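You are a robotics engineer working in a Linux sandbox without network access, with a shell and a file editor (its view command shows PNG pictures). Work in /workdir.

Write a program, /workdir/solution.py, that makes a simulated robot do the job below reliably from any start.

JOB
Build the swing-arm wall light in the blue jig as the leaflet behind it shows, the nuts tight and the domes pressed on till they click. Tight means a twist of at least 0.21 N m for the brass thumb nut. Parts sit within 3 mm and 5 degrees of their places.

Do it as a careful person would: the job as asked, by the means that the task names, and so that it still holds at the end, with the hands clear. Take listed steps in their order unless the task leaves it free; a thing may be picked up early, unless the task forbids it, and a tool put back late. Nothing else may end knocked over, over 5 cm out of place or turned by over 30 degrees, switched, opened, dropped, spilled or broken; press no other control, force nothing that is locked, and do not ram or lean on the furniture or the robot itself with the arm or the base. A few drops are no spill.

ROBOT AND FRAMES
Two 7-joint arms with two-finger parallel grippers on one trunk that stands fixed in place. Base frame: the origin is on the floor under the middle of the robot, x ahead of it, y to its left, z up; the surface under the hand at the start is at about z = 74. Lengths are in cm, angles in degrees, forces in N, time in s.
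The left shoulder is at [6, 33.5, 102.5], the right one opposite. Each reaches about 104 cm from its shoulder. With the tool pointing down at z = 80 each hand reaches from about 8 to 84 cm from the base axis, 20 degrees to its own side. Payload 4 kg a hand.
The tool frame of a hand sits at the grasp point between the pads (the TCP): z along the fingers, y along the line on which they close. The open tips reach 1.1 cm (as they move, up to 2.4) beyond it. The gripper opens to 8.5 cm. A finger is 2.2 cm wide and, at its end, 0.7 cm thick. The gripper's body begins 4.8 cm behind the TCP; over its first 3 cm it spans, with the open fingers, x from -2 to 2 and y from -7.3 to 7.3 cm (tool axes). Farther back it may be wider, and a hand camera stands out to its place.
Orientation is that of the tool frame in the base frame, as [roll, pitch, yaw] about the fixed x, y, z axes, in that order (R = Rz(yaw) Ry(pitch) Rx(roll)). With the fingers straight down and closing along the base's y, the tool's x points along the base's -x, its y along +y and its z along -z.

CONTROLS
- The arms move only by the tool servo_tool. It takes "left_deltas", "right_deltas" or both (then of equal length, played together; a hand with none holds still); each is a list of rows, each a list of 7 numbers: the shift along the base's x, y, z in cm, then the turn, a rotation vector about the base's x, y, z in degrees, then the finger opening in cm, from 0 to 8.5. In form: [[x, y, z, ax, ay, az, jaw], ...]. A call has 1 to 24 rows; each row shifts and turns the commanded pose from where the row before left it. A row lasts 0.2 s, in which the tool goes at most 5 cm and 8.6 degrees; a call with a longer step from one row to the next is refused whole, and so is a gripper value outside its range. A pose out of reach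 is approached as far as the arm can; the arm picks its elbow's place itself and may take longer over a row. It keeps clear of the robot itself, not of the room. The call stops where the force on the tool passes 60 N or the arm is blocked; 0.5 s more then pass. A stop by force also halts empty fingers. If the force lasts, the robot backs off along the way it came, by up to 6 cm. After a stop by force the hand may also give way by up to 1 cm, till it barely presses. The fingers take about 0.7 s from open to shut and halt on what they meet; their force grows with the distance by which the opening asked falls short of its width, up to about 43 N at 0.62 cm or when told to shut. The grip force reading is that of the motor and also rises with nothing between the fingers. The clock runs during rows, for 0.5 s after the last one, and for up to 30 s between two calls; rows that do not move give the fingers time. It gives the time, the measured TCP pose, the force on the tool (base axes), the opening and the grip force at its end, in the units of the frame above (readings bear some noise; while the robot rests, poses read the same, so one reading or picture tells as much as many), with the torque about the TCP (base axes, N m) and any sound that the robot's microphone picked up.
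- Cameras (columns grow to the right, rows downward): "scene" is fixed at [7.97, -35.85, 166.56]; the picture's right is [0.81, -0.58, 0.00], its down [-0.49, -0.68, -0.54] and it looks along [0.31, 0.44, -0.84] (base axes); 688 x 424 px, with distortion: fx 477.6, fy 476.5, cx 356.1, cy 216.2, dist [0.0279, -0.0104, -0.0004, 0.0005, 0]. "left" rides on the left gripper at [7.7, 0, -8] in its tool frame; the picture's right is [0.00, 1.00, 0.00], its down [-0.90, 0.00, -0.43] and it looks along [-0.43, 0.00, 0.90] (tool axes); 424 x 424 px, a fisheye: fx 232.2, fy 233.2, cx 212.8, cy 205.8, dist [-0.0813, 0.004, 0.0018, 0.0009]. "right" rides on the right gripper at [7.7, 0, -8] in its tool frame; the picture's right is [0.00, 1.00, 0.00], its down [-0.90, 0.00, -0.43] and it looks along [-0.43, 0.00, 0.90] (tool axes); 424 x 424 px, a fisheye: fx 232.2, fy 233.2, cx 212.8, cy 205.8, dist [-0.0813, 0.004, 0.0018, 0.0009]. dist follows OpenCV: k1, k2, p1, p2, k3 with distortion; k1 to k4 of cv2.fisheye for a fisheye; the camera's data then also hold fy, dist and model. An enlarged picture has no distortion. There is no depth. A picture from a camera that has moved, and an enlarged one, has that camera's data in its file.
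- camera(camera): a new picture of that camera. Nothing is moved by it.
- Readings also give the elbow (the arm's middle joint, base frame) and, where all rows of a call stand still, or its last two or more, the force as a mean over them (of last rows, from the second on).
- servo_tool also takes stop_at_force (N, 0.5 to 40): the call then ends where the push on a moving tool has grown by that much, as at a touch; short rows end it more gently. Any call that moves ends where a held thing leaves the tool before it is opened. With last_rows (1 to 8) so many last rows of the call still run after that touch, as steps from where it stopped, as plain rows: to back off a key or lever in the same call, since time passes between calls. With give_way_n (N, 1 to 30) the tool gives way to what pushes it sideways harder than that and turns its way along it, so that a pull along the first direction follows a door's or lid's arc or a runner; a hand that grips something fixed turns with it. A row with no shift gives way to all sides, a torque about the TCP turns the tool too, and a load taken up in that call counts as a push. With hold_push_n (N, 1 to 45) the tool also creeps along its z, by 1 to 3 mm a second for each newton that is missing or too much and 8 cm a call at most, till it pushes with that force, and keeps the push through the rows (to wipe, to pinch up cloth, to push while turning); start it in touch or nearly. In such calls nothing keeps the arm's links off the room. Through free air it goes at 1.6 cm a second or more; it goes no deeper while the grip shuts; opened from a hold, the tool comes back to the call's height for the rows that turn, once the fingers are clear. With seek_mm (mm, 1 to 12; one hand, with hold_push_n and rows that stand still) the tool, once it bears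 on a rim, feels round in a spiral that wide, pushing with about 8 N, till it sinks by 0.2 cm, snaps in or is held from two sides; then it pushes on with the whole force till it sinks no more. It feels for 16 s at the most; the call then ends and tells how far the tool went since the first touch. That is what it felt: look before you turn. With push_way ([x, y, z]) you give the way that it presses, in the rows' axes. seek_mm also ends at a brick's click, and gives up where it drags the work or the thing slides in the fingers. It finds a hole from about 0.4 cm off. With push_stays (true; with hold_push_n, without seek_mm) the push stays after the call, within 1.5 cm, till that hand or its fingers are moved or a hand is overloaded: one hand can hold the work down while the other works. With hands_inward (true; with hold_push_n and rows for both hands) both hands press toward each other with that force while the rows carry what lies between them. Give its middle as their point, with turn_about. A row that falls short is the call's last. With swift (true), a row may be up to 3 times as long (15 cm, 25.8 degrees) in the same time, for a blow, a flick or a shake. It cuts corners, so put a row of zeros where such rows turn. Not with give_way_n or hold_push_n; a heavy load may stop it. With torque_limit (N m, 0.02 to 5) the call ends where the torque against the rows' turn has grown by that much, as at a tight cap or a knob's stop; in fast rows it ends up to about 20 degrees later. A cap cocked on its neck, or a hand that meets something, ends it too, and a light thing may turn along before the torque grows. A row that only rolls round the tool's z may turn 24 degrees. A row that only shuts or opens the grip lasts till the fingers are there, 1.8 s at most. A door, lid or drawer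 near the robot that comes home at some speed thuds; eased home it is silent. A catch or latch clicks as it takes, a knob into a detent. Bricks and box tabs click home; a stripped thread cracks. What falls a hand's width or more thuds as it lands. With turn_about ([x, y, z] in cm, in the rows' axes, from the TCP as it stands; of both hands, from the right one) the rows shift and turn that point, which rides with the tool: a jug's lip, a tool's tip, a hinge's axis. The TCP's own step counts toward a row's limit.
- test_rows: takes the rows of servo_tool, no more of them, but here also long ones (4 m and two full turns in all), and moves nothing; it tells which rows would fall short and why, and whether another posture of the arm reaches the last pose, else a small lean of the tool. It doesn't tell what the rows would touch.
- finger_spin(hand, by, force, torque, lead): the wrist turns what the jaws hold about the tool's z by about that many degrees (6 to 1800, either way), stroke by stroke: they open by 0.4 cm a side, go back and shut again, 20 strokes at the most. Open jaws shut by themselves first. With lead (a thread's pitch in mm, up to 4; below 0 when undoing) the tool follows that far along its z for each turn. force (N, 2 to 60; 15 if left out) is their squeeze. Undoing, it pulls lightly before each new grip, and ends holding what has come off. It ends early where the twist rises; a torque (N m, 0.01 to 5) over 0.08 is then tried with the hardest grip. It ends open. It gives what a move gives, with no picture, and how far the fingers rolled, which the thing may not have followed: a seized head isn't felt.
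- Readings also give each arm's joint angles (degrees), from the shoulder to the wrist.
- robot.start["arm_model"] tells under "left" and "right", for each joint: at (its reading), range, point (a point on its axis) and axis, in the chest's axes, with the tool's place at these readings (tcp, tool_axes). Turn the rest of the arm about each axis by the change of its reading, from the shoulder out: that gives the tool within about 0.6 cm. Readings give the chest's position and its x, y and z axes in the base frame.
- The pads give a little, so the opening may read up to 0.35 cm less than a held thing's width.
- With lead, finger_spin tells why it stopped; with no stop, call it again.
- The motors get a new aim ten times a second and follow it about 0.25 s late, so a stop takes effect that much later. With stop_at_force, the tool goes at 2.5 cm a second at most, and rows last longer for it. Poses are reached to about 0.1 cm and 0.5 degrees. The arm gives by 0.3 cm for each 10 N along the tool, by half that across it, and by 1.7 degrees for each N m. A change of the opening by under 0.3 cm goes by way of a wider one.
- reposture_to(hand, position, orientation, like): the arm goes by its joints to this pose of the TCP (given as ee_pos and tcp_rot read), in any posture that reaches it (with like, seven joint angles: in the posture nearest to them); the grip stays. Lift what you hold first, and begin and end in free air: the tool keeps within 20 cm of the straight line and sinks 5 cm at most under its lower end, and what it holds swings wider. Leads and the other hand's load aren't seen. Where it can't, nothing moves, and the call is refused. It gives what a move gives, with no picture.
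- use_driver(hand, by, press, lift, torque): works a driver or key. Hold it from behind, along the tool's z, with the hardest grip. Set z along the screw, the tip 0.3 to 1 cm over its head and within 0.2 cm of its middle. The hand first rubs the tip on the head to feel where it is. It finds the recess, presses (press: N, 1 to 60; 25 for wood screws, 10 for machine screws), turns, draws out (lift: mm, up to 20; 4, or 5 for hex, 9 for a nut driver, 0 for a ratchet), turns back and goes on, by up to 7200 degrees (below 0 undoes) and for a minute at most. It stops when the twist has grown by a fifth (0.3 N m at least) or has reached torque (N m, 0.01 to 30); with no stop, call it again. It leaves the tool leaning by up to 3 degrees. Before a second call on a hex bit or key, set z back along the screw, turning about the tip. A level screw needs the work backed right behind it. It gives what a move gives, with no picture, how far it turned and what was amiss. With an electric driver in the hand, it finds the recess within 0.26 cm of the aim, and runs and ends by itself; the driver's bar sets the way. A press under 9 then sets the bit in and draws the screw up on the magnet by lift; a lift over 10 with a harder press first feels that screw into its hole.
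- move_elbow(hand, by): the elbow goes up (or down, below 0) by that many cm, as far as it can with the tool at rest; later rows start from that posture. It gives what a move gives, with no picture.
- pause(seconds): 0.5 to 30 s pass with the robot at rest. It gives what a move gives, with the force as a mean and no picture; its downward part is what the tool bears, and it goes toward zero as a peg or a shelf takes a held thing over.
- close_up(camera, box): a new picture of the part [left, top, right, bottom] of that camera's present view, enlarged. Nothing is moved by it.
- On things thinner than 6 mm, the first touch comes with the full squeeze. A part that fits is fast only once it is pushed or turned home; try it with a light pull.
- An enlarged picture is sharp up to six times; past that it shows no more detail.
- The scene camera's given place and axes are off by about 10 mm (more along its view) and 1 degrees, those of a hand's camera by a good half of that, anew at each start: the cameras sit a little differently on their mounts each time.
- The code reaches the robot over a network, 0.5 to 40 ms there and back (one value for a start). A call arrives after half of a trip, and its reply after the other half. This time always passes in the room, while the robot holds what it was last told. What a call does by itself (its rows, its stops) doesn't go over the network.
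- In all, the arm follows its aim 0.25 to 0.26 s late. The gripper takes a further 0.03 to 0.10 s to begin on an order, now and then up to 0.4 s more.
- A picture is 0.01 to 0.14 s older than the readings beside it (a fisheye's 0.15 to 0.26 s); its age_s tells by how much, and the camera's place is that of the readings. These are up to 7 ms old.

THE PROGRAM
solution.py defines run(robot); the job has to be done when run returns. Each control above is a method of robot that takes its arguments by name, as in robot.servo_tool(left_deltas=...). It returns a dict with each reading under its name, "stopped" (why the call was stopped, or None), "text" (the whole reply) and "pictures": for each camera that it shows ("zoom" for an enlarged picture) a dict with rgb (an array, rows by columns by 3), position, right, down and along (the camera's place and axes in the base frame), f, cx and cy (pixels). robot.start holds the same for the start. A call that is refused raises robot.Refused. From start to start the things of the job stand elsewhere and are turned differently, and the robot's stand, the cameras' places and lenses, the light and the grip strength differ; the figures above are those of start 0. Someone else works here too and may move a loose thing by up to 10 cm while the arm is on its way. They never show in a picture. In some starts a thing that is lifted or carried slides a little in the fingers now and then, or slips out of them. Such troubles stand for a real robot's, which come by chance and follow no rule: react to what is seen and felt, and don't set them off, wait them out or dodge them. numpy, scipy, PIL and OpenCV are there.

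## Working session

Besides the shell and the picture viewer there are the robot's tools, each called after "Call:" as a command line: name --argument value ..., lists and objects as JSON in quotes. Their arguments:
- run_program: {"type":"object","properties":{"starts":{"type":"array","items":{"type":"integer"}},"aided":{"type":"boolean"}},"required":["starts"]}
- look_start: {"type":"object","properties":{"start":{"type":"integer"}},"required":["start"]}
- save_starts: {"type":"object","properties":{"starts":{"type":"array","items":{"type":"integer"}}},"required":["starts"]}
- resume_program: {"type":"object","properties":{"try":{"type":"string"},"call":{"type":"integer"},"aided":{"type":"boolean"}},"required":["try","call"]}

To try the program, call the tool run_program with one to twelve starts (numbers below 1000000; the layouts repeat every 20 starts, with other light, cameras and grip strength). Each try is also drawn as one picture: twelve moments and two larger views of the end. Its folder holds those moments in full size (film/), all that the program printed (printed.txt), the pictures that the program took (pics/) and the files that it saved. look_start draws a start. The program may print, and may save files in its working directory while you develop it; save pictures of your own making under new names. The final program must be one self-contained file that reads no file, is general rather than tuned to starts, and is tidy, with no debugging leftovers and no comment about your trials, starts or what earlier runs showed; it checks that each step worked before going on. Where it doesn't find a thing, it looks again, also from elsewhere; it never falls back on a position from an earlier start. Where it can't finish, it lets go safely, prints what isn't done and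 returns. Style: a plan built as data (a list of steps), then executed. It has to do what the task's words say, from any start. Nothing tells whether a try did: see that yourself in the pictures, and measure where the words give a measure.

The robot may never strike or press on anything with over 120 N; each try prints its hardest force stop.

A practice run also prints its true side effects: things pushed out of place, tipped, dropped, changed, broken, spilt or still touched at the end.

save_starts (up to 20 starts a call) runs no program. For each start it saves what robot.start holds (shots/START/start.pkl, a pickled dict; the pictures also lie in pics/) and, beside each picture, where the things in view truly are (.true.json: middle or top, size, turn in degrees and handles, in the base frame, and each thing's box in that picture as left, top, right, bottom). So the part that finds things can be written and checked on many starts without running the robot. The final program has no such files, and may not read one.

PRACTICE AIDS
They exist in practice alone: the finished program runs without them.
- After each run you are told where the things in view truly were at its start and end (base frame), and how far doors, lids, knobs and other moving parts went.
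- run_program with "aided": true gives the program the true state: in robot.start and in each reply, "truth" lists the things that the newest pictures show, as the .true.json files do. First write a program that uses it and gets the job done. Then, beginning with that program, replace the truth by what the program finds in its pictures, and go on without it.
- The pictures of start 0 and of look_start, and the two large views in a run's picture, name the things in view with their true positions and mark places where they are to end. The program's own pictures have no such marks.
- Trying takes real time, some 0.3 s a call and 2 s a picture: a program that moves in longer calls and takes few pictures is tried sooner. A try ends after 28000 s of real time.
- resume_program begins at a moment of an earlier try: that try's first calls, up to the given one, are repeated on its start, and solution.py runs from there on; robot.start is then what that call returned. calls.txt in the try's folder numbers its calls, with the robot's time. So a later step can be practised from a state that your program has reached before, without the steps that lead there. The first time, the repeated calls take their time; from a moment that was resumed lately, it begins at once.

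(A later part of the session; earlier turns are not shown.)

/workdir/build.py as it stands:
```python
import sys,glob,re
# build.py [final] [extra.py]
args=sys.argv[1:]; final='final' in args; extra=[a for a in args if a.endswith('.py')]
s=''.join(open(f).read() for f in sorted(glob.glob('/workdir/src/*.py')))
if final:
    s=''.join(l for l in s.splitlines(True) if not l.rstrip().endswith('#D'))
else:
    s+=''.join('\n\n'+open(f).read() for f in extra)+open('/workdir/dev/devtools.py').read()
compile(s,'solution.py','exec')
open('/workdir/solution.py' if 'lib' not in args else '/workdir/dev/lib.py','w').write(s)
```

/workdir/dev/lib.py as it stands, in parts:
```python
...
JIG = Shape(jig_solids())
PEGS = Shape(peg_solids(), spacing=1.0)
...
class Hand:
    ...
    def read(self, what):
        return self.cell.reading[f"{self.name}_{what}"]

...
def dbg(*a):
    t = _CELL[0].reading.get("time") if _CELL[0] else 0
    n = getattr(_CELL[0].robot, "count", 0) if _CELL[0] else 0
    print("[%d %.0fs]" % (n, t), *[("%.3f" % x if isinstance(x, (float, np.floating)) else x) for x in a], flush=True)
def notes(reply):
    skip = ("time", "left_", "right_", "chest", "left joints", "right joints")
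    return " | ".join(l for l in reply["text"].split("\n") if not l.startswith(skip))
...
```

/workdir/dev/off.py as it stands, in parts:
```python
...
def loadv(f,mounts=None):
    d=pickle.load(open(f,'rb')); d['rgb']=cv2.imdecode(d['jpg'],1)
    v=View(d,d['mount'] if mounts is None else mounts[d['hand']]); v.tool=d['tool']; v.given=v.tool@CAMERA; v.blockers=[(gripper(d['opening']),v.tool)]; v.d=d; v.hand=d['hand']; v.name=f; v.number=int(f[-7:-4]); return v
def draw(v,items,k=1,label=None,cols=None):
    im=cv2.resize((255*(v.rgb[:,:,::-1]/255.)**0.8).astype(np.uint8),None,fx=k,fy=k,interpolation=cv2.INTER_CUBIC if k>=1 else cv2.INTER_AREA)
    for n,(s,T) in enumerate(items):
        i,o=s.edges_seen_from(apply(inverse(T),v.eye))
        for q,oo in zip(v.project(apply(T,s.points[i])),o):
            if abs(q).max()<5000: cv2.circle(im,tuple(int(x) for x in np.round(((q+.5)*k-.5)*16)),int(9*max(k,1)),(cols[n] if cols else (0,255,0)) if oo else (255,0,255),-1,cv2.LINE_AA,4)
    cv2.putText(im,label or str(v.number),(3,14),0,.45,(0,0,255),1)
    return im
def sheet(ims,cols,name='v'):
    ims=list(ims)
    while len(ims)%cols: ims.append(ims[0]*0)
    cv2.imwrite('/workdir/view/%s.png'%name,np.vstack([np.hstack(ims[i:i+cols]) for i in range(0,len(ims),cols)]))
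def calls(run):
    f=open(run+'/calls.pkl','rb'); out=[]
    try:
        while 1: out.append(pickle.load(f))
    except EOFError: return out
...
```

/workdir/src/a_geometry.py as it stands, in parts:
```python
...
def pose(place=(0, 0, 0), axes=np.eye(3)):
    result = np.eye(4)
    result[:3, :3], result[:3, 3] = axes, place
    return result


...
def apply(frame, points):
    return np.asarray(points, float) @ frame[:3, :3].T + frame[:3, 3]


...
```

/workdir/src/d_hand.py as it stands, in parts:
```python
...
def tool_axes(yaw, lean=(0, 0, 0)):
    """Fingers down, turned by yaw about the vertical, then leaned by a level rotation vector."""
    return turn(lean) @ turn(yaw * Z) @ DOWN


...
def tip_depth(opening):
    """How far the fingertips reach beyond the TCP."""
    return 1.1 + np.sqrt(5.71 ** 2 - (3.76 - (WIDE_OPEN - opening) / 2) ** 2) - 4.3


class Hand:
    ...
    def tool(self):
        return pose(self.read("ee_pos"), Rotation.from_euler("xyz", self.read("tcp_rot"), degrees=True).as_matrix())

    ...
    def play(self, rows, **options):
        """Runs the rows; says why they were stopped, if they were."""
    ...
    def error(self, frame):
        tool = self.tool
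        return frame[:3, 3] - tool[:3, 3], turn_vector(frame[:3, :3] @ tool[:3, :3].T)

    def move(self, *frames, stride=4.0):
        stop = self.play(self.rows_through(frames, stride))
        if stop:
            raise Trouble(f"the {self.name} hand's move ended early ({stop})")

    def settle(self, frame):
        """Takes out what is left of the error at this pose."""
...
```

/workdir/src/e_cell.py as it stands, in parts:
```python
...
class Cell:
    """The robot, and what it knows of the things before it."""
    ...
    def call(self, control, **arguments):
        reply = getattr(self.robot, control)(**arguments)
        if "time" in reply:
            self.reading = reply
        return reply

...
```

```bash
cd /workdir; cat src/b_pictures.py src/d_hand.py src/e_cell.py
```

```text
# ---------------------------------------------------------------- pictures and edge fitting

WAYS = 12


class View:
    """A picture with its camera. mount holds, by reference, the camera's offset from its given place."""

    def __init__(self, picture, mount):
        self.given = pose(picture["position"], Rotation.from_matrix(
            np.c_[picture["right"], picture["down"], picture["along"]]).as_matrix())
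        self.mount = mount
        self.focal = np.array([picture["f"], picture.get("fy", picture["f"])])
        self.centre = np.array([picture["cx"], picture["cy"]])
        self.fisheye = picture["dist"] if picture.get("model") == "fisheye" else None
        self.rgb = picture["rgb"]
        self.size = np.array(self.rgb.shape[1::-1])
        self.lab = cv2.cvtColor(cv2.GaussianBlur(self.rgb.astype(np.float32) / 255, (0, 0), 0.7), cv2.COLOR_RGB2Lab)
        self.blockers, self.maps = [], {}

    @property
    def frame(self):
        return nudged(self.given, self.mount)

    @property
    def eye(self):
        return self.frame[:3, 3]

    def project(self, points):
        local = apply(inverse(self.frame), points)
        if self.fisheye is None:
            return local[..., :2] / np.maximum(local[..., 2:], 1e-3) * self.focal + self.centre
        off = np.arctan2(norm(local[..., :2]), local[..., 2])
        bent = off * np.polyval([*self.fisheye[::-1], 1], off ** 2)
        return unit(local[..., :2]) * bent[..., None] * self.focal + self.centre

    def inside(self, pixels, margin=3):
        result = ((pixels > margin) & (pixels < self.size - 1 - margin)).all(-1)
        if self.fisheye is not None:
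            result &= norm(pixels - self.centre) < 0.92 * self.focal[0] - margin
        return result

    def sample(self, pixels):
        maps = pixels.reshape(len(pixels), -1, 2).astype(np.float32)
        colours = cv2.remap(self.lab, maps, None, cv2.INTER_LINEAR, borderMode=cv2.BORDER_REPLICATE)
        return colours.reshape(*pixels.shape[:-1], 3)

    def scale(self, point):
        """Pixels for each cm at that point."""
        return self.focal[0] / norm(point - self.eye)

    def edge_maps(self, spread=1):
        """For each of a few directions: how clearly an edge faces that way within spread pixels of each pixel."""
        if spread not in self.maps:
            du, dv = (cv2.Sobel(self.lab, -1, *order, scale=1 / 8) * np.float32([1, 1.5, 1.5])
                      for order in ((1, 0), (0, 1)))
            uu, vv, uv = (du * du).sum(2), (dv * dv).sum(2), (du * dv).sum(2)
            change, way = np.sqrt(np.hypot(uu - vv, 2 * uv)), 0.5 * np.arctan2(2 * uv, uu - vv)
            clear = np.clip((change - 0.7 * cv2.blur(change, (7, 7)) - 0.3) / 1.5, 0, 1)
            patch = cv2.getStructuringElement(cv2.MORPH_ELLIPSE, (2 * spread + 1, 2 * spread + 1))
            maps = [clear * np.clip(2.2 * np.cos(2 * (way - k * np.pi / WAYS)) - 1.1, 0, 1) for k in range(WAYS)]
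            self.maps[spread] = np.array([cv2.GaussianBlur(cv2.dilate(m, patch), (0, 0), 0.6 * spread) for m in maps])
        return self.maps[spread]

    def unblocked(self, points, others=()):
        free = np.ones(len(points), bool)
        for shape, frame in [*self.blockers, *others]:
            back = inverse(frame)
            free &= shape.hits(apply(back, self.eye), apply(back, points), 0.03).min(0) > 0.995
        return free


Edges = namedtuple("Edges", "points normals pixels offsets strength outline")


def find_edges(view, shape, frame, reach, others=()):
    """Looks within reach (cm) across each of the shape's edges for the change of colour that belongs to it."""
    index, outline = shape.edges_seen_from(apply(inverse(frame), view.eye))
    points = apply(frame, shape.points[index])
    pixels = view.project(points)
    along = view.project(apply(frame, shape.points[index] + 0.01 * shape.tangents[index])) - pixels
    scale = view.scale(frame[:3, 3])
    keep = view.inside(pixels) & view.unblocked(points, others) & (norm(along) > 0.002 * scale)
    if keep.sum() < 6:
        return None
    index, outline, pixels, along = index[keep], outline[keep], pixels[keep], unit(along[keep])
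    normals = along[:, ::-1] * [1, -1]
    width = max(reach * scale, 2.0)
    stride = max(width / 14, 0.6)
    count = int(width / stride) + 2
    steps = np.arange(-count, count + 1) * stride
    run = np.linspace(-1, 1, 5) * np.clip(0.09 * scale, 1.0, 4.0)
    colours = view.sample(pixels[:, None, None] + steps[:, None, None] * normals[:, None, None]
                          + run[:, None] * along[:, None, None]) * [1, 1.5, 1.5]
    across = (colours[:, 2:] - colours[:, :-2]).mean(2)
    change = norm(across) / (2 * min(stride, 1.0))
    peak = (change[:, 1:-1] >= change[:, :-2]) & (change[:, 1:-1] > change[:, 2:])
    worth = peak * np.sqrt(change[:, 1:-1]) * np.exp(-0.7 * (steps[2:-2] / width) ** 2)
    best, rows = worth.argmax(1) + 1, np.arange(len(index))
    before, top, after = change[rows, best - 1], change[rows, best], change[rows, best + 1]
    fine = np.clip(0.5 * (after - before) / np.maximum(2 * top - before - after, 1e-6), -0.5, 0.5)
    offsets = steps[best + 1] + fine * stride
    strength = np.clip((top - 0.6) / 2.0, 0, 1) * (worth.max(1) > 0)
    return Edges(shape.points[index], normals, pixels + offsets[:, None] * normals, offsets / scale, strength, outline)


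def misfit(view, edges, frame):
    """How far (cm) each edge point of the shape at that pose lies from the edge found for it."""
    errors = ((view.project(apply(frame, edges.points)) - edges.pixels) * edges.normals).sum(1)
    return errors / view.scale(frame[:3, 3])


def solve(errors_of, weights, stiffness, offset, tolerance):
    """One robust Gauss-Newton step; stiffness pulls offset + step toward zero."""
    errors = errors_of(np.zeros(len(stiffness)))
    slopes = np.array([errors_of(step) - errors for step in 1e-3 * np.eye(len(stiffness))]).T / 1e-3
    step = np.zeros(len(stiffness))
    for _ in range(5):
        trust = weights / (1 + ((errors + slopes @ step) / tolerance) ** 2) ** 2 / tolerance ** 2
        step = -np.linalg.solve((slopes.T * trust) @ slopes + np.diag(stiffness),
                                (slopes.T * trust) @ errors + stiffness * offset)
    return step


def best_shift(view, shape, frame, reach, near=None):
    """The shape's edges, all moved by the one shift in the picture (within reach, cm) that suits them best."""
    index, outline = shape.edges_seen_from(apply(inverse(frame), view.eye))
    if near is not None:
        index = index[norm(shape.points[index] - near[0]) < near[1]]
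    pixels = view.project(apply(frame, shape.points[index]))
    along = unit(view.project(apply(frame, shape.points[index] + 0.01 * shape.tangents[index])) - pixels)
    span = int(reach * view.scale(apply(frame, shape.points[index].mean(0))))
    maps = np.pad(view.edge_maps(), ((0, 0), (span, span), (span, span)))
    total = np.zeros((2 * span + 1, 2 * span + 1), np.float32)
    seen = view.inside(pixels)
    for (u, v), way in zip(pixels[seen].round().astype(int), edge_ways(along[seen])):
        total += maps[way, v:v + 2 * span + 1, u:u + 2 * span + 1]
    shift = np.array(np.unravel_index(total.argmax(), total.shape)[::-1]) - span
    normals = along[:, ::-1] * [1, -1]
    return Edges(shape.points[index], normals, pixels + shift, None, seen * 1.0, None)


def edge_ways(along):
    return np.round(np.arctan2(along[..., 0], -along[..., 1]) / np.pi * WAYS).astype(int) % WAYS


# ---------------------------------------------------------------- hands

DOWN = np.diag([-1.0, 1.0, -1.0])
CAMERA = pose((7.7, 0, -8), turn((0, -25.47, 0)) @ turn((0, 0, 90)))
WIDE_OPEN = 8.5


class Trouble(Exception):
    """Something did not go as planned."""


def tool_axes(yaw, lean=(0, 0, 0)):
    """Fingers down, turned by yaw about the vertical, then leaned by a level rotation vector."""
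    return turn(lean) @ turn(yaw * Z) @ DOWN


def yaw_and_lean(axes):
    lean = turn_onto(-Z, axes[:, 2])
    return heading((turn(-lean) @ axes @ DOWN)[:, 0]), lean


def tip_depth(opening):
    """How far the fingertips reach beyond the TCP."""
    return 1.1 + np.sqrt(5.71 ** 2 - (3.76 - (WIDE_OPEN - opening) / 2) ** 2) - 4.3


class Hand:
    def __init__(self, cell, name, side):
        self.cell, self.name, self.side = cell, name, side
        self.shoulder = np.array(cell.robot.start["arm_model"][name]["point"][1]) + cell.reading["chest position"]
        self.lens = cell.robot.start["pictures"][name]
        self.mount = np.zeros(6)
        self.jaw = WIDE_OPEN
        self.aim = self.tool

    def read(self, what):
        return self.cell.reading[f"{self.name}_{what}"]

    @property
    def tool(self):
        return pose(self.read("ee_pos"), Rotation.from_euler("xyz", self.read("tcp_rot"), degrees=True).as_matrix())

    def easy_yaw(self, place):
        """The yaw at which the last joint stands in the middle of its range."""
        return heading(place - self.shoulder) + 180 * self.side

    def wrist_turn(self, frame):
        return wrapped(yaw_and_lean(frame[:3, :3])[0] - self.easy_yaw(frame[:3, 3]))

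    def may_reach(self, frame):
        """A quick test of reach and of the joints' ranges."""
        wrist = frame[:3, 3] - 30.95 * frame[:3, 2] - self.shoulder
        reach, level = norm(wrist), norm(wrist[:2])
        if not (32 < reach < 71.5 and level > 14 and wrist[0] > 10 and abs(self.wrist_turn(frame)) < 158):
            return False
        rise = np.arctan2(wrist[2], level) - np.arccos((reach ** 2 + 31.4 ** 2 - 42.1 ** 2) / (2 * reach * 31.4))
        return angle_between(np.r_[unit(wrist[:2]) * np.cos(rise), np.sin(rise)], frame[:3, 2]) < 110

    def rows_through(self, frames, stride=4.0, swing=8.0):
        """Rows along straight lines; the wrist turns the way round that its last joint allows."""
        here = self.aim
        yaw, lean = yaw_and_lean(here[:3, :3])
        guess = self.easy_yaw(here[:3, 3]) - self.side * self.read("joint angles")[6]
        yaw = guess + wrapped(yaw - guess)
        rows = []
        for frame in frames:
            new_yaw, new_lean = yaw_and_lean(frame[:3, :3])
            easy = self.easy_yaw(frame[:3, 3])
            new_yaw = yaw + wrapped(new_yaw - yaw)
            if abs(new_yaw - easy) > 165 and abs(new_yaw - yaw) > 5:
                new_yaw = easy + wrapped(new_yaw - easy)
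            shift = frame[:3, 3] - here[:3, 3]
            count = int(max(norm(shift) / stride, (abs(new_yaw - yaw) + norm(new_lean - lean)) / swing)) + 1
            axes = [tool_axes(yaw + (new_yaw - yaw) * k, lean + (new_lean - lean) * k)
                    for k in np.linspace(0, 1, count + 1)]
            rows += [np.r_[shift / count, turn_vector(b @ a.T), self.jaw].tolist() for a, b in zip(axes, axes[1:])]
            here, yaw, lean = frame, new_yaw, new_lean
        return rows

    def play(self, rows, **options):
        """Runs the rows; says why they were stopped, if they were."""
        for first in range(0, len(rows), 24):
            batch = rows[first:first + 24]
            reply = self.cell.call("servo_tool", **{f"{self.name}_deltas": batch}, **options)
            for row in batch:
                self.aim = pose(self.aim[:3, 3] + row[:3], turn(row[3:6]) @ self.aim[:3, :3])
            shift, swing = self.error(self.aim)
            if reply["stopped"] or norm(shift) > 0.6 or norm(swing) > 2.5:
                self.aim = self.tool
                dbg("   short:", self.name, reply["stopped"], shift, swing, self.read("joint angles"), notes(reply))  #D
                return reply["stopped"] or "fell short"
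        return None

    def error(self, frame):
        tool = self.tool
        return frame[:3, 3] - tool[:3, 3], turn_vector(frame[:3, :3] @ tool[:3, :3].T)

    def move(self, *frames, stride=4.0):
        stop = self.play(self.rows_through(frames, stride))
        if stop:
            raise Trouble(f"the {self.name} hand's move ended early ({stop})")

    def settle(self, frame):
        """Takes out what is left of the error at this pose."""
        for _ in range(4):
            shift, swing = self.error(frame)
            if norm(shift) < 0.06 and norm(swing) < 0.4:
                break
            self.play([np.r_[0.8 * shift, 0.8 * swing, self.jaw].tolist()])
        dbg("   settled", _, *self.error(frame))  #D

    def viewpoint(self, point, distance, wrist=0.0, lean=(0, 0, 0), off=15.0):
        """The tool's pose with the camera that far from the point, which lies off degrees from the fingers' line."""
        axes = tool_axes(self.easy_yaw(point) + wrist, lean)
        return pose(point - axes @ (CAMERA[:3, 3] + distance * turn(-off * Y)[:, 2]), axes)

    def picture(self, points=None, margin=1.0):
        """A new view, enlarged so that it just holds the points; the whole picture if none are given."""
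        self.cell.call("pause", seconds=0.5)
        if points is None:
            shot = self.cell.call("camera", camera=self.name)["pictures"][self.name]
        else:
            whole = View(self.lens, self.mount)
            whole.given = self.tool @ CAMERA
            pixels = whole.project(points)
            pad = margin * whole.scale(np.mean(points, axis=0))
            low, high = np.maximum(pixels.min(0) - pad, 8), np.minimum(pixels.max(0) + pad, whole.size - 8)
            if (high - low).min() < 8:
                return self.picture()
            half = max((high - low).max() / 2, 34)
            middle = np.clip((low + high) / 2, half, whole.size - half)
            window = [int(round(value)) for value in (*(middle - half), *(middle + half))]
            shot = self.cell.call("close_up", camera=self.name, box=window)["pictures"]["zoom"]
        view = View(shot, self.mount)
        view.tool = pose(self.tool[:3, 3], view.given[:3, :3] @ CAMERA[:3, :3].T)
        view.given = view.tool @ CAMERA
        view.blockers = [(gripper(self.read("opening")), view.tool)]
        keep_view(self, view, shot)  #D
        return view


@functools.lru_cache(maxsize=None)
def gripper_at(tenths):
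    half, tip = tenths / 20, tip_depth(tenths / 10)
    solids = [box((-3.8, 3.8), (-3.8, 3.8), (-16, -4.8)), box((3.8, 10.5), (-2.5, 2.5), (-13, -8.3))]
    for side in (-1, 1):
        solids.append(box((-1.1, 1.1), (side * half, side * (half + 0.75)), (tip - 3.8, tip)))
        solids.append(np.array([(x * wide, side * y, z) for x in (-1, 1) for wide, y, z in (
            (1.1, half + 0.75, tip - 1.0), (1.4, half + 2.4, tip - 4.2), (2.0, half + 3.1, tip - 6.5),
            (2.0, min(half + 4.5, 7.3), -7.8), (2.0, 1.0, -7.8), (2.0, max(half - 1.6, 0.3), tip - 6.0),
            (1.4, half, tip - 3.8))]))
    return Shape([(BLACK, solid) for solid in solids], spacing=0.6)


def gripper(opening):
    return gripper_at(int(round(10 * np.clip(opening, 0, WIDE_OPEN))))


# ---------------------------------------------------------------- the work place


def spot_jig(views, height):
    """The rough poses of the jig, either way round, from its blue plate; and how well that plate shows."""
    step = 0.5
    xs, ys = np.arange(10, 100, step), np.arange(-70, 70, step)
    grid = np.stack([*np.meshgrid(xs, ys, indexing="ij"), np.full((len(xs), len(ys)), height)], -1)
    votes, count = np.zeros(grid.shape[:2]), np.zeros(grid.shape[:2])
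    for view in views:
        pixels = view.project(grid)
        light, _, yellow = np.moveaxis(view.sample(pixels), -1, 0)
        seen = view.inside(pixels) & view.unblocked(grid.reshape(-1, 3)).reshape(light.shape)
        weight = seen / norm(grid - view.eye) ** 4
        votes += weight * np.clip((-yellow - 9) / 5, -1, 1)
        count += weight
    blue = (votes / np.maximum(count, 1e-12)).astype(np.float32)
    plate = JIG.solids[0]
    middle, half = plate.mean(0) * [1, 1, 0], np.ptp(plate, axis=0)[:2] / 2
    offsets = np.stack(np.meshgrid(*[np.arange(-26, 26.1, step)] * 2, indexing="ij"), -1)
    best = (-1.0, None, None)
    for yaw in range(-90, 90, 2):
        outside = (np.abs(offsets @ turn(yaw * Z)[:2, :2]) - half).max(-1)
        inner, outer = outside < 0, (outside >= 0) & (outside < 2.5)
        match = cv2.filter2D(blue, -1, (inner / inner.sum() - outer / outer.sum()) / 2, borderType=cv2.BORDER_CONSTANT)
        best = max(best, (match.max(), yaw, grid.reshape(-1, 3)[match.argmax()]), key=lambda entry: entry[0])
    score, yaw, place = best
    return score, [pose(place - PLATE_TOP * Z, turn(way * Z)) @ pose(-middle) for way in (yaw, yaw + 180)]


def adjust(views, mounts, frame, edges_of, reach):
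    """One step that brings the cameras' mounts and the jig's level pose into line with the pictures."""
    found = [(view, edges) for view in views if (edges := edges_of(view, frame, reach)) is not None]
    before = np.array(mounts)

    def moved(step):
        for mount, value in zip(mounts, before + step[4:].reshape(-1, 6)):
            mount[:] = value
        return nudged(frame, np.r_[step[:3], 0, 0, step[3]])

    def errors(step):
        jig = moved(step)
        return np.concatenate([misfit(view, edges, jig) for view, edges in found])

    weights = np.concatenate([edges.strength * 12 / len(edges.points) for _, edges in found])
    stiffness = np.r_[np.full(4, 0.01), np.full(before.size, 3.0)]
    return moved(solve(errors, weights, stiffness, np.r_[np.zeros(4), before.ravel()], np.clip(reach / 3, 0.02, 0.3)))


class Cell:
    """The robot, and what it knows of the things before it."""

    def __init__(self, robot):
        self.robot, self.reading = robot, dict(robot.start)
        self.hands = [Hand(self, "left", 1), Hand(self, "right", -1)]
        self.jig = None

    def call(self, control, **arguments):
        reply = getattr(self.robot, control)(**arguments)
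        if "time" in reply:
            self.reading = reply
        return reply

    def pocket(self, name, height=POCKET_FLOOR):
        return apply(self.jig, (*POCKETS[name], height))

    def find_jig(self):
        views = []
        for hand in self.hands:
            views.append(View(hand.lens, hand.mount))
            views[-1].blockers = [(gripper(hand.read("opening")), hand.tool)]
        for x in (50, 38, 62, None):
            score, frames = spot_jig(views, TABLE_GUESS + BOARD_HEIGHT + PLATE_TOP)
            dbg("jig spotted", score, frames[0][:3, 3], heading(frames[0][:3, 0]))  #D
            if score > 0.6:
                break
            if x is None:
                raise Trouble("the blue jig is not to be seen")
            for hand in self.hands:
                hand.move(hand.viewpoint(np.array([x, 22.0 * hand.side, TABLE_GUESS]), 40, -90 * hand.side))
                views.append(hand.picture())
        lips = [np.vstack([apply(frame, solid.mean(0)) for solid in JIG.solids[2:6] + JIG.solids[7:11]])
                for frame in frames]
        self.jig = frames[0]

    def calibrate(self):
        """Each hand looks at its end of the jig from all round; that gives its camera's mount and the jig's pose."""
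        views = []
        for hand in self.hands:
            name = max(("left", "right"), key=lambda name: hand.side * self.pocket(name)[1])
            middle = np.r_[POCKETS[name], 3.0] + 2.0 * X
            point = apply(self.jig, middle)
            across = unit((point - hand.shoulder) * [1, 1, 0])
            for wrist, lean, distance, off, radius in CALIBRATION_LOOKS:
                frames = [hand.viewpoint(point, distance, wrist * hand.side, lean * share * across, off)
                          for share in (1.0, 0.7, 0.4, 0.0)]
                hand.move(next(filter(hand.may_reach, frames), frames[-1]))
                views.append(hand.picture([point], radius))
                views[-1].near = (middle, 5.5)
            self.park(hand)
        mounts = [hand.mount for hand in self.hands]
        for reach in (3.0, 1.5, 0.8):
            self.jig = adjust(views, mounts, self.jig,
                              lambda view, jig, reach: best_shift(view, JIG, jig, reach, view.near), reach)
        for reach in (0.3, 0.2, 0.15, 0.1, 0.07, 0.07):
            self.jig = adjust(views, mounts, self.jig, lambda view, jig, reach: find_edges(view, JIG, jig, reach), reach)
        dbg("jig", self.jig[:3, 3], heading(self.jig[:3, 0]), *mounts)  #D

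    def park(self, hand):
        place = hand.shoulder + [30, 14 * hand.side, 0]
        rest = pose(place, tool_axes(hand.easy_yaw(place) - 70 * hand.side))
        hand.move(shifted(hand.aim, max(self.jig[2, 3] + 16 - hand.aim[2, 3], 0) * Z), rest)


TABLE_GUESS = 74.0
# the wrist's turn and the tool's lean; the camera's distance, the angle off the fingers and the radius shown
CALIBRATION_LOOKS = [(-130, 0, 30, 8, 11), (-70, 28, 21, 22, 7), (-10, 0, 19, -5, 7),
                     (60, -28, 21, 22, 7), (125, 0, 24, 25, 9)]
```

```bash
cd /workdir; cat dev/devtools.py dev/off.py dev/c1.py dev/x_survey.py mont.py; cat shots/4/pics/*scene.true.json | head -c 5000
```

```text
# ---- development only
import pickle, os, time as _time
np.set_printoptions(precision=2, suppress=True, linewidth=220)
_T0 = _time.time(); _VIEWS = [0]; _CELL = [None]
def dbg(*a):
    t = _CELL[0].reading.get("time") if _CELL[0] else 0
    n = getattr(_CELL[0].robot, "count", 0) if _CELL[0] else 0
    print("[%d %.0fs]" % (n, t), *[("%.3f" % x if isinstance(x, (float, np.floating)) else x) for x in a], flush=True)
def notes(reply):
    skip = ("time", "left_", "right_", "chest", "left joints", "right joints")
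    return " | ".join(l for l in reply["text"].split("\n") if not l.startswith(skip))
def keep_view(hand, view, shot):
    _VIEWS[0] += 1; view.number = _VIEWS[0]; view.hand = hand.name
    if getattr(hand.cell.robot, "live", False):
        d = {k: v for k, v in shot.items() if k != "rgb"}
        d.update(tool=view.tool, opening=hand.read("opening"), hand=hand.name, mount=hand.mount.copy(), call=hand.cell.robot.count, jig=hand.cell.jig, jpg=cv2.imencode(".png", shot["rgb"])[1])
        os.makedirs("v", exist_ok=True); pickle.dump(d, open("v/%03d.pkl" % view.number, "wb"))
class Recorder:
    live = True
    def __init__(self, robot):
        self.real, self.start, self.Refused, self.count = robot, robot.start, robot.Refused, 0
        self.log = open("calls.pkl", "wb"); pickle.dump(robot.start, self.log)
    def __getattr__(self, name):
        def call(**kw):
            self.count += 1
            r = getattr(self.real, name)(**kw)
            pickle.dump((name, kw, {k: v for k, v in r.items() if k != "pictures"}), self.log); self.log.flush()
            return r
        return call
_init = Cell.__init__
def _cell_init(self, robot):
    _init(self, robot); _CELL[0] = self
Cell.__init__ = _cell_init
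if "run" in globals():
    _run = run
    def run(robot):
        _run(Recorder(robot)); print("real time %.0f s, cpu %.0f s, %d views" % (_time.time() - _T0, _time.process_time(), _VIEWS[0]))
import sys,glob,json
exec(open('/workdir/dev/lib.py').read())
def loadv(f,mounts=None):
    d=pickle.load(open(f,'rb')); d['rgb']=cv2.imdecode(d['jpg'],1)
    v=View(d,d['mount'] if mounts is None else mounts[d['hand']]); v.tool=d['tool']; v.given=v.tool@CAMERA; v.blockers=[(gripper(d['opening']),v.tool)]; v.d=d; v.hand=d['hand']; v.name=f; v.number=int(f[-7:-4]); return v
def draw(v,items,k=1,label=None,cols=None):
    im=cv2.resize((255*(v.rgb[:,:,::-1]/255.)**0.8).astype(np.uint8),None,fx=k,fy=k,interpolation=cv2.INTER_CUBIC if k>=1 else cv2.INTER_AREA)
    for n,(s,T) in enumerate(items):
        i,o=s.edges_seen_from(apply(inverse(T),v.eye))
        for q,oo in zip(v.project(apply(T,s.points[i])),o):
            if abs(q).max()<5000: cv2.circle(im,tuple(int(x) for x in np.round(((q+.5)*k-.5)*16)),int(9*max(k,1)),(cols[n] if cols else (0,255,0)) if oo else (255,0,255),-1,cv2.LINE_AA,4)
    cv2.putText(im,label or str(v.number),(3,14),0,.45,(0,0,255),1)
    return im
def sheet(ims,cols,name='v'):
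    ims=list(ims)
    while len(ims)%cols: ims.append(ims[0]*0)
    cv2.imwrite('/workdir/view/%s.png'%name,np.vstack([np.hstack(ims[i:i+cols]) for i in range(0,len(ims),cols)]))
def calls(run):
    f=open(run+'/calls.pkl','rb'); out=[]
    try:
        while 1: out.append(pickle.load(f))
    except EOFError: return out
SHORT={'short twin-rod arm':'arm','black wall bracket':'bracket','black lamp head':'lamp','flat-sided brass pivot':'pivot','red friction washer':'washer','brass thumb nut':'nut','brass dome':'dome'}
def start_truth(run):
    s=int(run.rstrip('/').split('start')[1])%20; T={}
    for c in ('scene','left','right'):
        for t in json.load(open(f'/workdir/shots/{s}/pics/000_{c}.true.json'))['things']: T[(SHORT[t['name']],tuple(t['centre']))]=t
    return T
def true_jig(run):
    w=max((k[1] for k in start_truth(run) if k[0]=='washer'),key=lambda c:c[1]); return pose([w[0]+19.5,w[1]-18.5,75.2])
exec(open('/workdir/dev/off.py').read())
run=sys.argv[1]; M={'left':np.zeros(6),'right':np.zeros(6)}
vs=[loadv(f,M) for f in sorted(glob.glob(run+'/v/*.pkl'))[:10]]
jig=vs[0].d['jig']; mounts=list(M.values())
for v in vs: v.near=(np.r_[POCKETS[v.hand],3.0]+2*X,5.5)
ims=[draw(v,[(JIG,jig)],.8) for v in vs]
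for v in vs:
    e=best_shift(v,JIG,jig,3,v.near); print(v.number,(e.pixels-v.project(apply(jig,e.points))).mean(0)/v.scale(apply(jig,v.near[0])))
for reach in (3,1.5,.8):
    jig=adjust(vs,mounts,jig,lambda view, jig, reach: best_shift(view, JIG, jig, reach, view.near),reach); print(jig[:3,3],heading(jig[:3,0]),*mounts)
sheet(ims,5)
def run(robot):
    cell=Cell(robot)
    cell.find_jig(); cell.calibrate()
    for hand in cell.hands:
        s=hand.side
        for x,y in ((-14,12),(-17,38),(1,41)):
            p=apply(cell.jig,(x,y*s,0))
            hand.move(hand.viewpoint(p,35,-90*s,off=8)); hand.picture([p],17)
        cell.park(hand)
import sys,cv2,numpy as np,glob
# mont.py out cols [r] files...
out=sys.argv[1]; cols=int(sys.argv[2]); fs=sys.argv[3:]; rot=False; sz=424; gam=1
while fs and fs[0].startswith('-'):
    o=fs.pop(0)
    if o=='-r': rot=True
    elif o[:2]=='-s': sz=int(o[2:])
    elif o[:2]=='-g': gam=float(o[2:])
ims=[]
for f in fs:
    im=cv2.imread(f)
    if rot: im=cv2.rotate(im,cv2.ROTATE_180)
    if gam!=1: im=(255*(im/255.)**gam).astype(np.uint8)
    k=sz/max(im.shape[:2]); im=cv2.resize(im,None,fx=k,fy=k,interpolation=cv2.INTER_CUBIC if k>1 else cv2.INTER_AREA)
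    ims.append(im)
H=max(i.shape[0] for i in ims)
o=[]
for im,f in zip(ims,fs):
    c=np.zeros((H,sz,3),np.uint8); c[:im.shape[0],:im.shape[1]]=im[:H,:sz]
    cv2.putText(c,f.split('/')[-1][:-4],(3,14),0,0.45,(0,0,255),1); o.append(c)
while len(o)%cols: o.append(o[0]*0)
cv2.imwrite('/workdir/view/'+out+'.png',np.vstack([np.hstack(o[i:i+cols]) for i in range(0,len(o),cols)]))
{"time_s": 0.0, "things": [{"name": "short twin-rod arm", "centre": [40.3, 26.0, 76.1], "size": [24.2, 5.8, 1.8], "yaw": 180.0, "tilt": 0, "foot_top_z": [75.2, 77.0], "box": [177, 299, 266, 396]}, {"name": "short twin-rod arm", "centre": [36.5, -27.3, 76.1], "size": [24.2, 5.8, 1.8], "yaw": 178.0, "tilt": 0, "foot_top_z": [75.2, 77.0], "box": [382, 177, 467, 243]}, {"name": "black wall bracket", "centre": [39.2, 37.9, 76.6], "size": [5.6, 11.0, 5.6], "yaw": -169.0, "tilt": 16, "foot_top_z": [72.3, 80.9]}, {"name": "black lamp head", "centre": [43.3, -39.8, 76.7], "size": [5.7, 14.3, 5.7], "yaw": -34.0, "tilt": 11, "foot_top_z": [72.6, 80.8], "box": [405, 155, 464, 178]}, {"name": "flat-sided brass pivot", "centre": [21.7, 25.6, 77.8], "size": [4.8, 3.8, 6.2], "yaw": -32.0, "tilt": 24, "foot_top_z": [73.7, 81.9], "box": [269, 397, 294, 426]}, {"name": "red friction washer", "centre": [27.0, 18.0, 76.6], "size": [4.0, 4.0, 0.4], "yaw": -90.0, "tilt": 0, "foot_top_z": [76.4, 76.8], "box": [289, 353, 311, 374]}, {"name": "flat-sided brass pivot", "centre": [28.8, 35.5, 78.3], "size": [4.8, 3.8, 6.2], "yaw": 155.0, "tilt": 0, "foot_top_z": [75.2, 81.4]}, {"name": "red friction washer", "centre": [27.0, 10.7, 76.6], "size": [4.0, 4.0, 0.4], "yaw": -90.0, "tilt": 0, "foot_top_z": [76.4, 76.8], "box": [318, 329, 340, 348]}, {"name": "flat-sided brass pivot", "centre": [33.7, 3.4, 78.3], "size": [4.8, 3.8, 6.2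], "yaw": -90.0, "tilt": 0, "foot_top_z": [75.2, 81.4], "box": [322, 279, 345, 307]}, {"name": "red friction washer", "centre": [27.0, 3.4, 76.6], "size": [4.0, 4.0, 0.4], "yaw": -90.0, "tilt": 0, "foot_top_z": [76.4, 76.8], "box": [346, 305, 367, 324]}, {"name": "brass thumb nut", "centre": [26.7, -4.4, 75.8], "size": [2.8, 2.8, 1.3], "yaw": -90.0, "tilt": 0, "foot_top_z": [75.2, 76.5], "box": [378, 287, 392, 301]}, {"name": "brass dome", "centre": [33.5, -4.4, 76.3], "size": [4.6, 4.6, 2.2], "yaw": -90.0, "tilt": 0, "foot_top_z": [75.2, 77.4], "box": [351, 263, 373, 284]}, {"name": "brass thumb nut", "centre": [26.7, -10.1, 75.8], "size": [2.8, 2.8, 1.3], "yaw": -67.0, "tilt": 0, "foot_top_z": [75.2, 76.5], "box": [397, 270, 411, 284]}, {"name": "brass dome", "centre": [33.5, -11.7, 76.3], "size": [4.6, 4.6, 2.2], "yaw": -90.0, "tilt": 0, "foot_top_z": [75.2, 77.4], "box": [375, 244, 397, 265]}, {"name": "brass thumb nut", "centre": [27.6, -20.8, 75.8], "size": [2.8, 2.8, 1.3], "yaw": -137.0, "tilt": 0, "foot_top_z": [75.2, 76.5], "box": [428, 240, 442, 253]}, {"name": "brass dome", "centre": [33.5, -19.0, 76.3], "size": [4.6, 4.6, 2.2], "yaw": -90.0, "tilt": 0, "foot_top_z": [75.2, 77.4], "box": [398, 226, 419, 246]}]}
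```

View /workdir/start0/pics/000_scene.png

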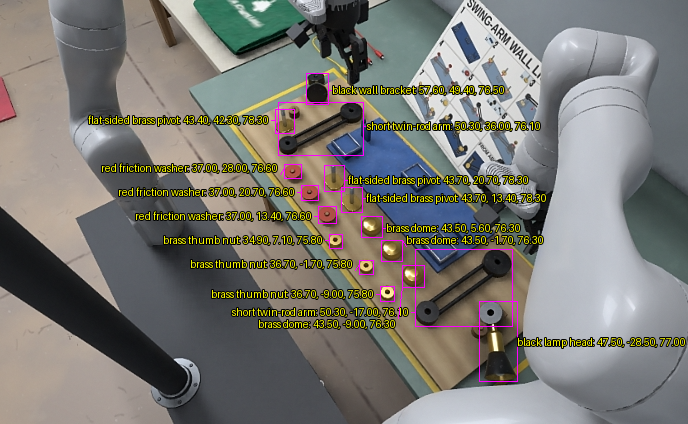

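```bash
cd /workdir; python3 build.py lib; cat > dev/s1.py <<'E'
exec(open('/workdir/dev/off.py').read())
run=sys.argv[1]
vs=[loadv(f) for f in sorted(glob.glob(run+'/v/*.pkl'))[10:]]
sheet([draw(v,[(JIG,v.d['jig']),(PEGS,v.d['jig'])],1.2) for v in vs],3)
E
python3 dev/s1.py runs/008_start10; ls runs/008_start10; cat runs/008_start10/printed.txt
```

```text
calls.pkl
calls.txt
film
film.png
pics
printed.txt
solution.py
v
[0 0s] jig spotted 0.829 [56.25  9.49 75.2 ] -2.000
[32 47s] jig [56.52  9.51 75.19] 0.003 [-0.17 -0.16 -0.08  0.01 -0.23  0.29] [-0.34  0.35  1.03 -0.22  0.47  0.51]
real time 72 s, cpu 2 s, 16 views
```

View /workdir/view/v.png

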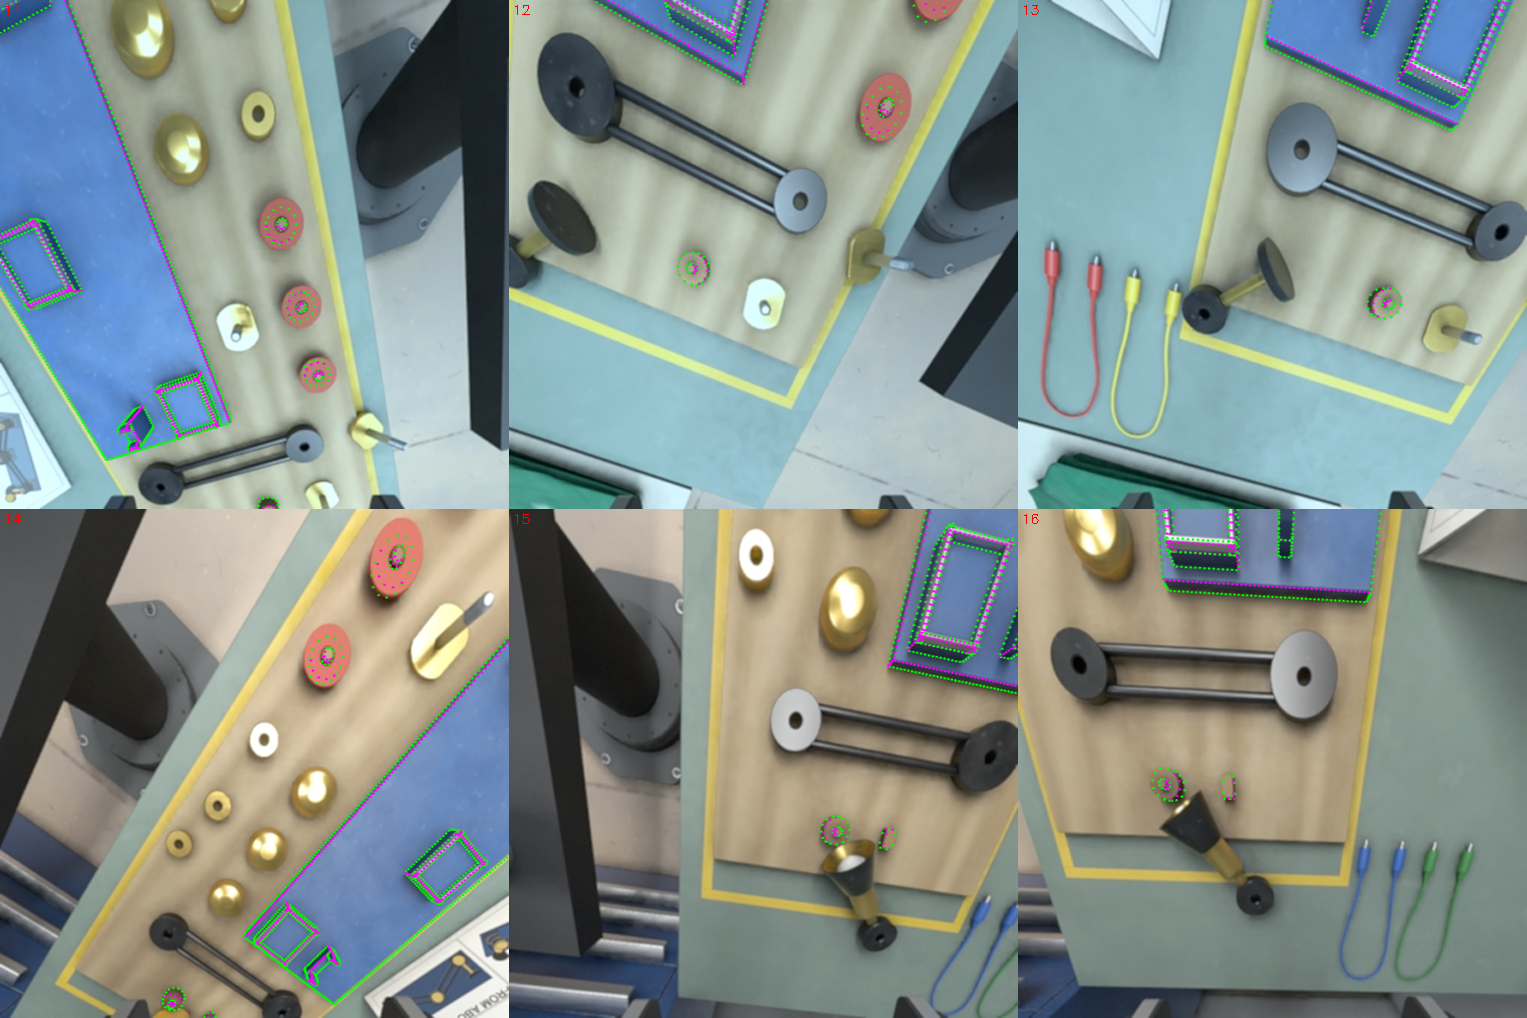

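```bash
cd /workdir; cat runs/008_start7/printed.txt | head -5; cat runs/008_start12/printed.txt | head -5; cat > dev/s2.py <<'E'
exec(open('/workdir/dev/off.py').read())
C=calls(sys.argv[1]); st=C[0]
aim={h:np.array(st[h+'_ee_pos']) for h in('left','right')}
for n,(name,kw,r) in enumerate(C[1:],1):
    for h in aim:
        if h+'_deltas' in kw:
            rows=np.array(kw[h+'_deltas']); aim[h]=aim[h]+rows[:,:3].sum(0); last=h
            print(n,h,len(rows),rows[-1],'err',aim[h]-r[h+'_ee_pos'],r['time'],notes(r))
    if name=='pause': print('      pause',aim[last]-r[last+'_ee_pos'])
E
python3 dev/s2.py runs/008_start7
```

```text
[0 0s] jig spotted 0.909 [55.76  4.5  75.2 ] 0.000
[32 47s] jig [56.51  4.54 75.17] 0.034 [-0.32 -0.1  -0.49 -0.21  0.    0.07] [ 0.39  0.11 -0.31 -0.43  0.33 -0.18]
[39 58s]    short: left None [-0.08 -0.3  -0.53] [-0.02  0.1   0.19] [-17.6, 31.8, -0.8, 67.2, 0.4, 80.9, 94.0] 
Traceback (most recent call last):
[0 0s] jig spotted 0.917 [61.26  9.   75.2 ] 0.000
[32 48s] jig [61.59  9.49 75.35] 0.340 [-0.02  0.09  0.66  0.11  0.01 -0.11] [ 0.28 -0.05  0.59  0.04  0.16 -0.22]
[46 66s]    short: right None [ 0.24 -0.51 -0.23] [-0.12  0.19 -0.38] [1.6, 12.7, -1.5, 96.6, 0.3, 70.6, 94.4] 
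Traceback (most recent call last):
1 left 5 [ 2.49  1.58 -1.91  0.    0.    7.15  8.5 ] err [ 0.05 -0.06 -0.13] 2.0 
      pause [ 0.04 -0.08 -0.15]
4 left 12 [-0.35 -0.62 -0.97  1.71 -2.76  4.46  8.5 ] err [-0.01  0.13 -0.05] 6.0 
      pause [-0.01  0.12 -0.04]
7 left 11 [-0.66  0.84  0.08 -2.5   0.5   5.45  8.5 ] err [ 0.16 -0.01 -0.08] 9.8 
      pause [ 0.12  0.01 -0.07]
10 left 13 [ 0.77  0.12 -0.07 -1.49  2.89  4.8   8.5 ] err [ 0.04 -0.03  0.08] 14.0 
      pause [0.06 0.05 0.1 ]
13 left 12 [-0.19 -0.25  0.31  2.29 -0.46  5.42  8.5 ] err [-0.01 -0.03 -0.08] 18.0 
      pause [ 0.   -0.03 -0.04]
16 left 21 [-0.8   1.18  0.53  0.    0.   -7.79  8.5 ] err [ 0.11 -0.24 -0.35] 23.8 
17 right 4 [ 3.27  0.61 -1.82 -0.02  0.03 -6.52  8.5 ] err [-0.16 -0.5  -0.15] 25.1 
      pause [-0.13 -0.47 -0.17]
20 right 12 [-0.08 -0.27 -0.96  1.22  3.01 -4.46  8.5 ] err [-0.09 -0.13  0.03] 29.1 
      pause [-0.06 -0.04  0.05]
23 right 12 [-0.83 -0.04  0.06 -2.17 -0.85 -5.    8.5 ] err [-0.06 -0.05  0.07] 33.0 
      pause [-0.06 -0.04  0.04]
26 right 13 [ 0.44  0.77 -0.06 -0.98 -3.1  -4.8   8.5 ] err [-0.14  0.13 -0.01] 37.2 
      pause [-0.13  0.15 -0.02]
29 right 12 [ 0.13 -0.6   0.3   2.18  0.85 -5.42  8.5 ] err [-0.02  0.11 -0.14] 41.2 
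      pause [-0.02  0.12 -0.13]
32 right 20 [-0.86 -1.71  0.55  0.    0.    7.69  8.5 ] err [-0.1   0.31 -0.01] 46.8 
33 left 9 [ 0.87 -3.16 -0.07  0.    0.   -7.77  8.5 ] err [-0.2   0.   -0.09] 50.9 
      pause [-0.2   0.01 -0.09]
36 left 7 [-0.71  3.74  0.    0.    0.    5.69  8.5 ] err [-0.03 -0.02 -0.18] 54.7 
      pause [-0.04 -0.03 -0.19]
39 left 5 [ 3.62  0.61  0.    0.    0.   -0.38  8.5 ] err [-0.08 -0.3  -0.53] 58.0 
```

```bash
cd /workdir; sed -i 's/if reply\["stopped"\] or norm(shift) > 0.6 or norm(swing) > 2.5:/if reply["stopped"] or norm(shift) > 1.5 or norm(swing) > 4:/' src/d_hand.py
cat > dev/x_p1.py <<'E'
def show(h,tag):
    r=h.cell.reading
    dbg(tag,h.tool[:3,3],'err',*h.error(h.aim),'F',h.read('force'),'T',h.read('wrist_torque'),'jaw',h.read('opening'),h.read('grasp_force'),notes(r)[:400])
def jaw(h,w):
    h.jaw=w; h.play([[0,0,0,0,0,0,w]]); show(h,'jaw')
def run(robot):
    cell=Cell(robot); L,R=cell.hands
    cell.jig=pose((56.5,9.5,75.2))
    h=R
    # fingertip depth: touch the jig plate
    p=apply(cell.jig,(0,-9,1.2))
    ax=tool_axes(-90)
    h.move(pose(p+10*Z,ax)); show(h,'above')
    for w in (0,2,3.5,5,6.5,8.5):
        h.jaw=w
        h.move(pose(p+3.2*Z,ax)); show(h,'pre'); h.settle(pose(p+3.2*Z,ax))
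        stop=h.play([[0,0,-.1,0,0,0,w]]*24,stop_at_force=4); show(h,'touch %.1f depth %.2f model %.2f'%(w,h.tool[2,3]-p[2],tip_depth(w)))
        cell.call('pause',seconds=.5); show(h,'   pause')
    h.move(pose(p+10*Z,ax))
    for k in range(4):
        h.play([[0,0,-.5,0,0,0,8.5]]*3); show(h,'down')
    for k in range(4):
        h.play([[0.05,0,0,0,0,0,8.5]]); show(h,'x')
    for k in range(4):
        h.play([[0,0.05,0,0,0,0,8.5]]); show(h,'y')
    for k in range(3):
        h.play([[0,0,0,0,0,0,8.5]]*3); show(h,'still')
E
python3 build.py dev/x_p1.py
```

```text
(no output)
```

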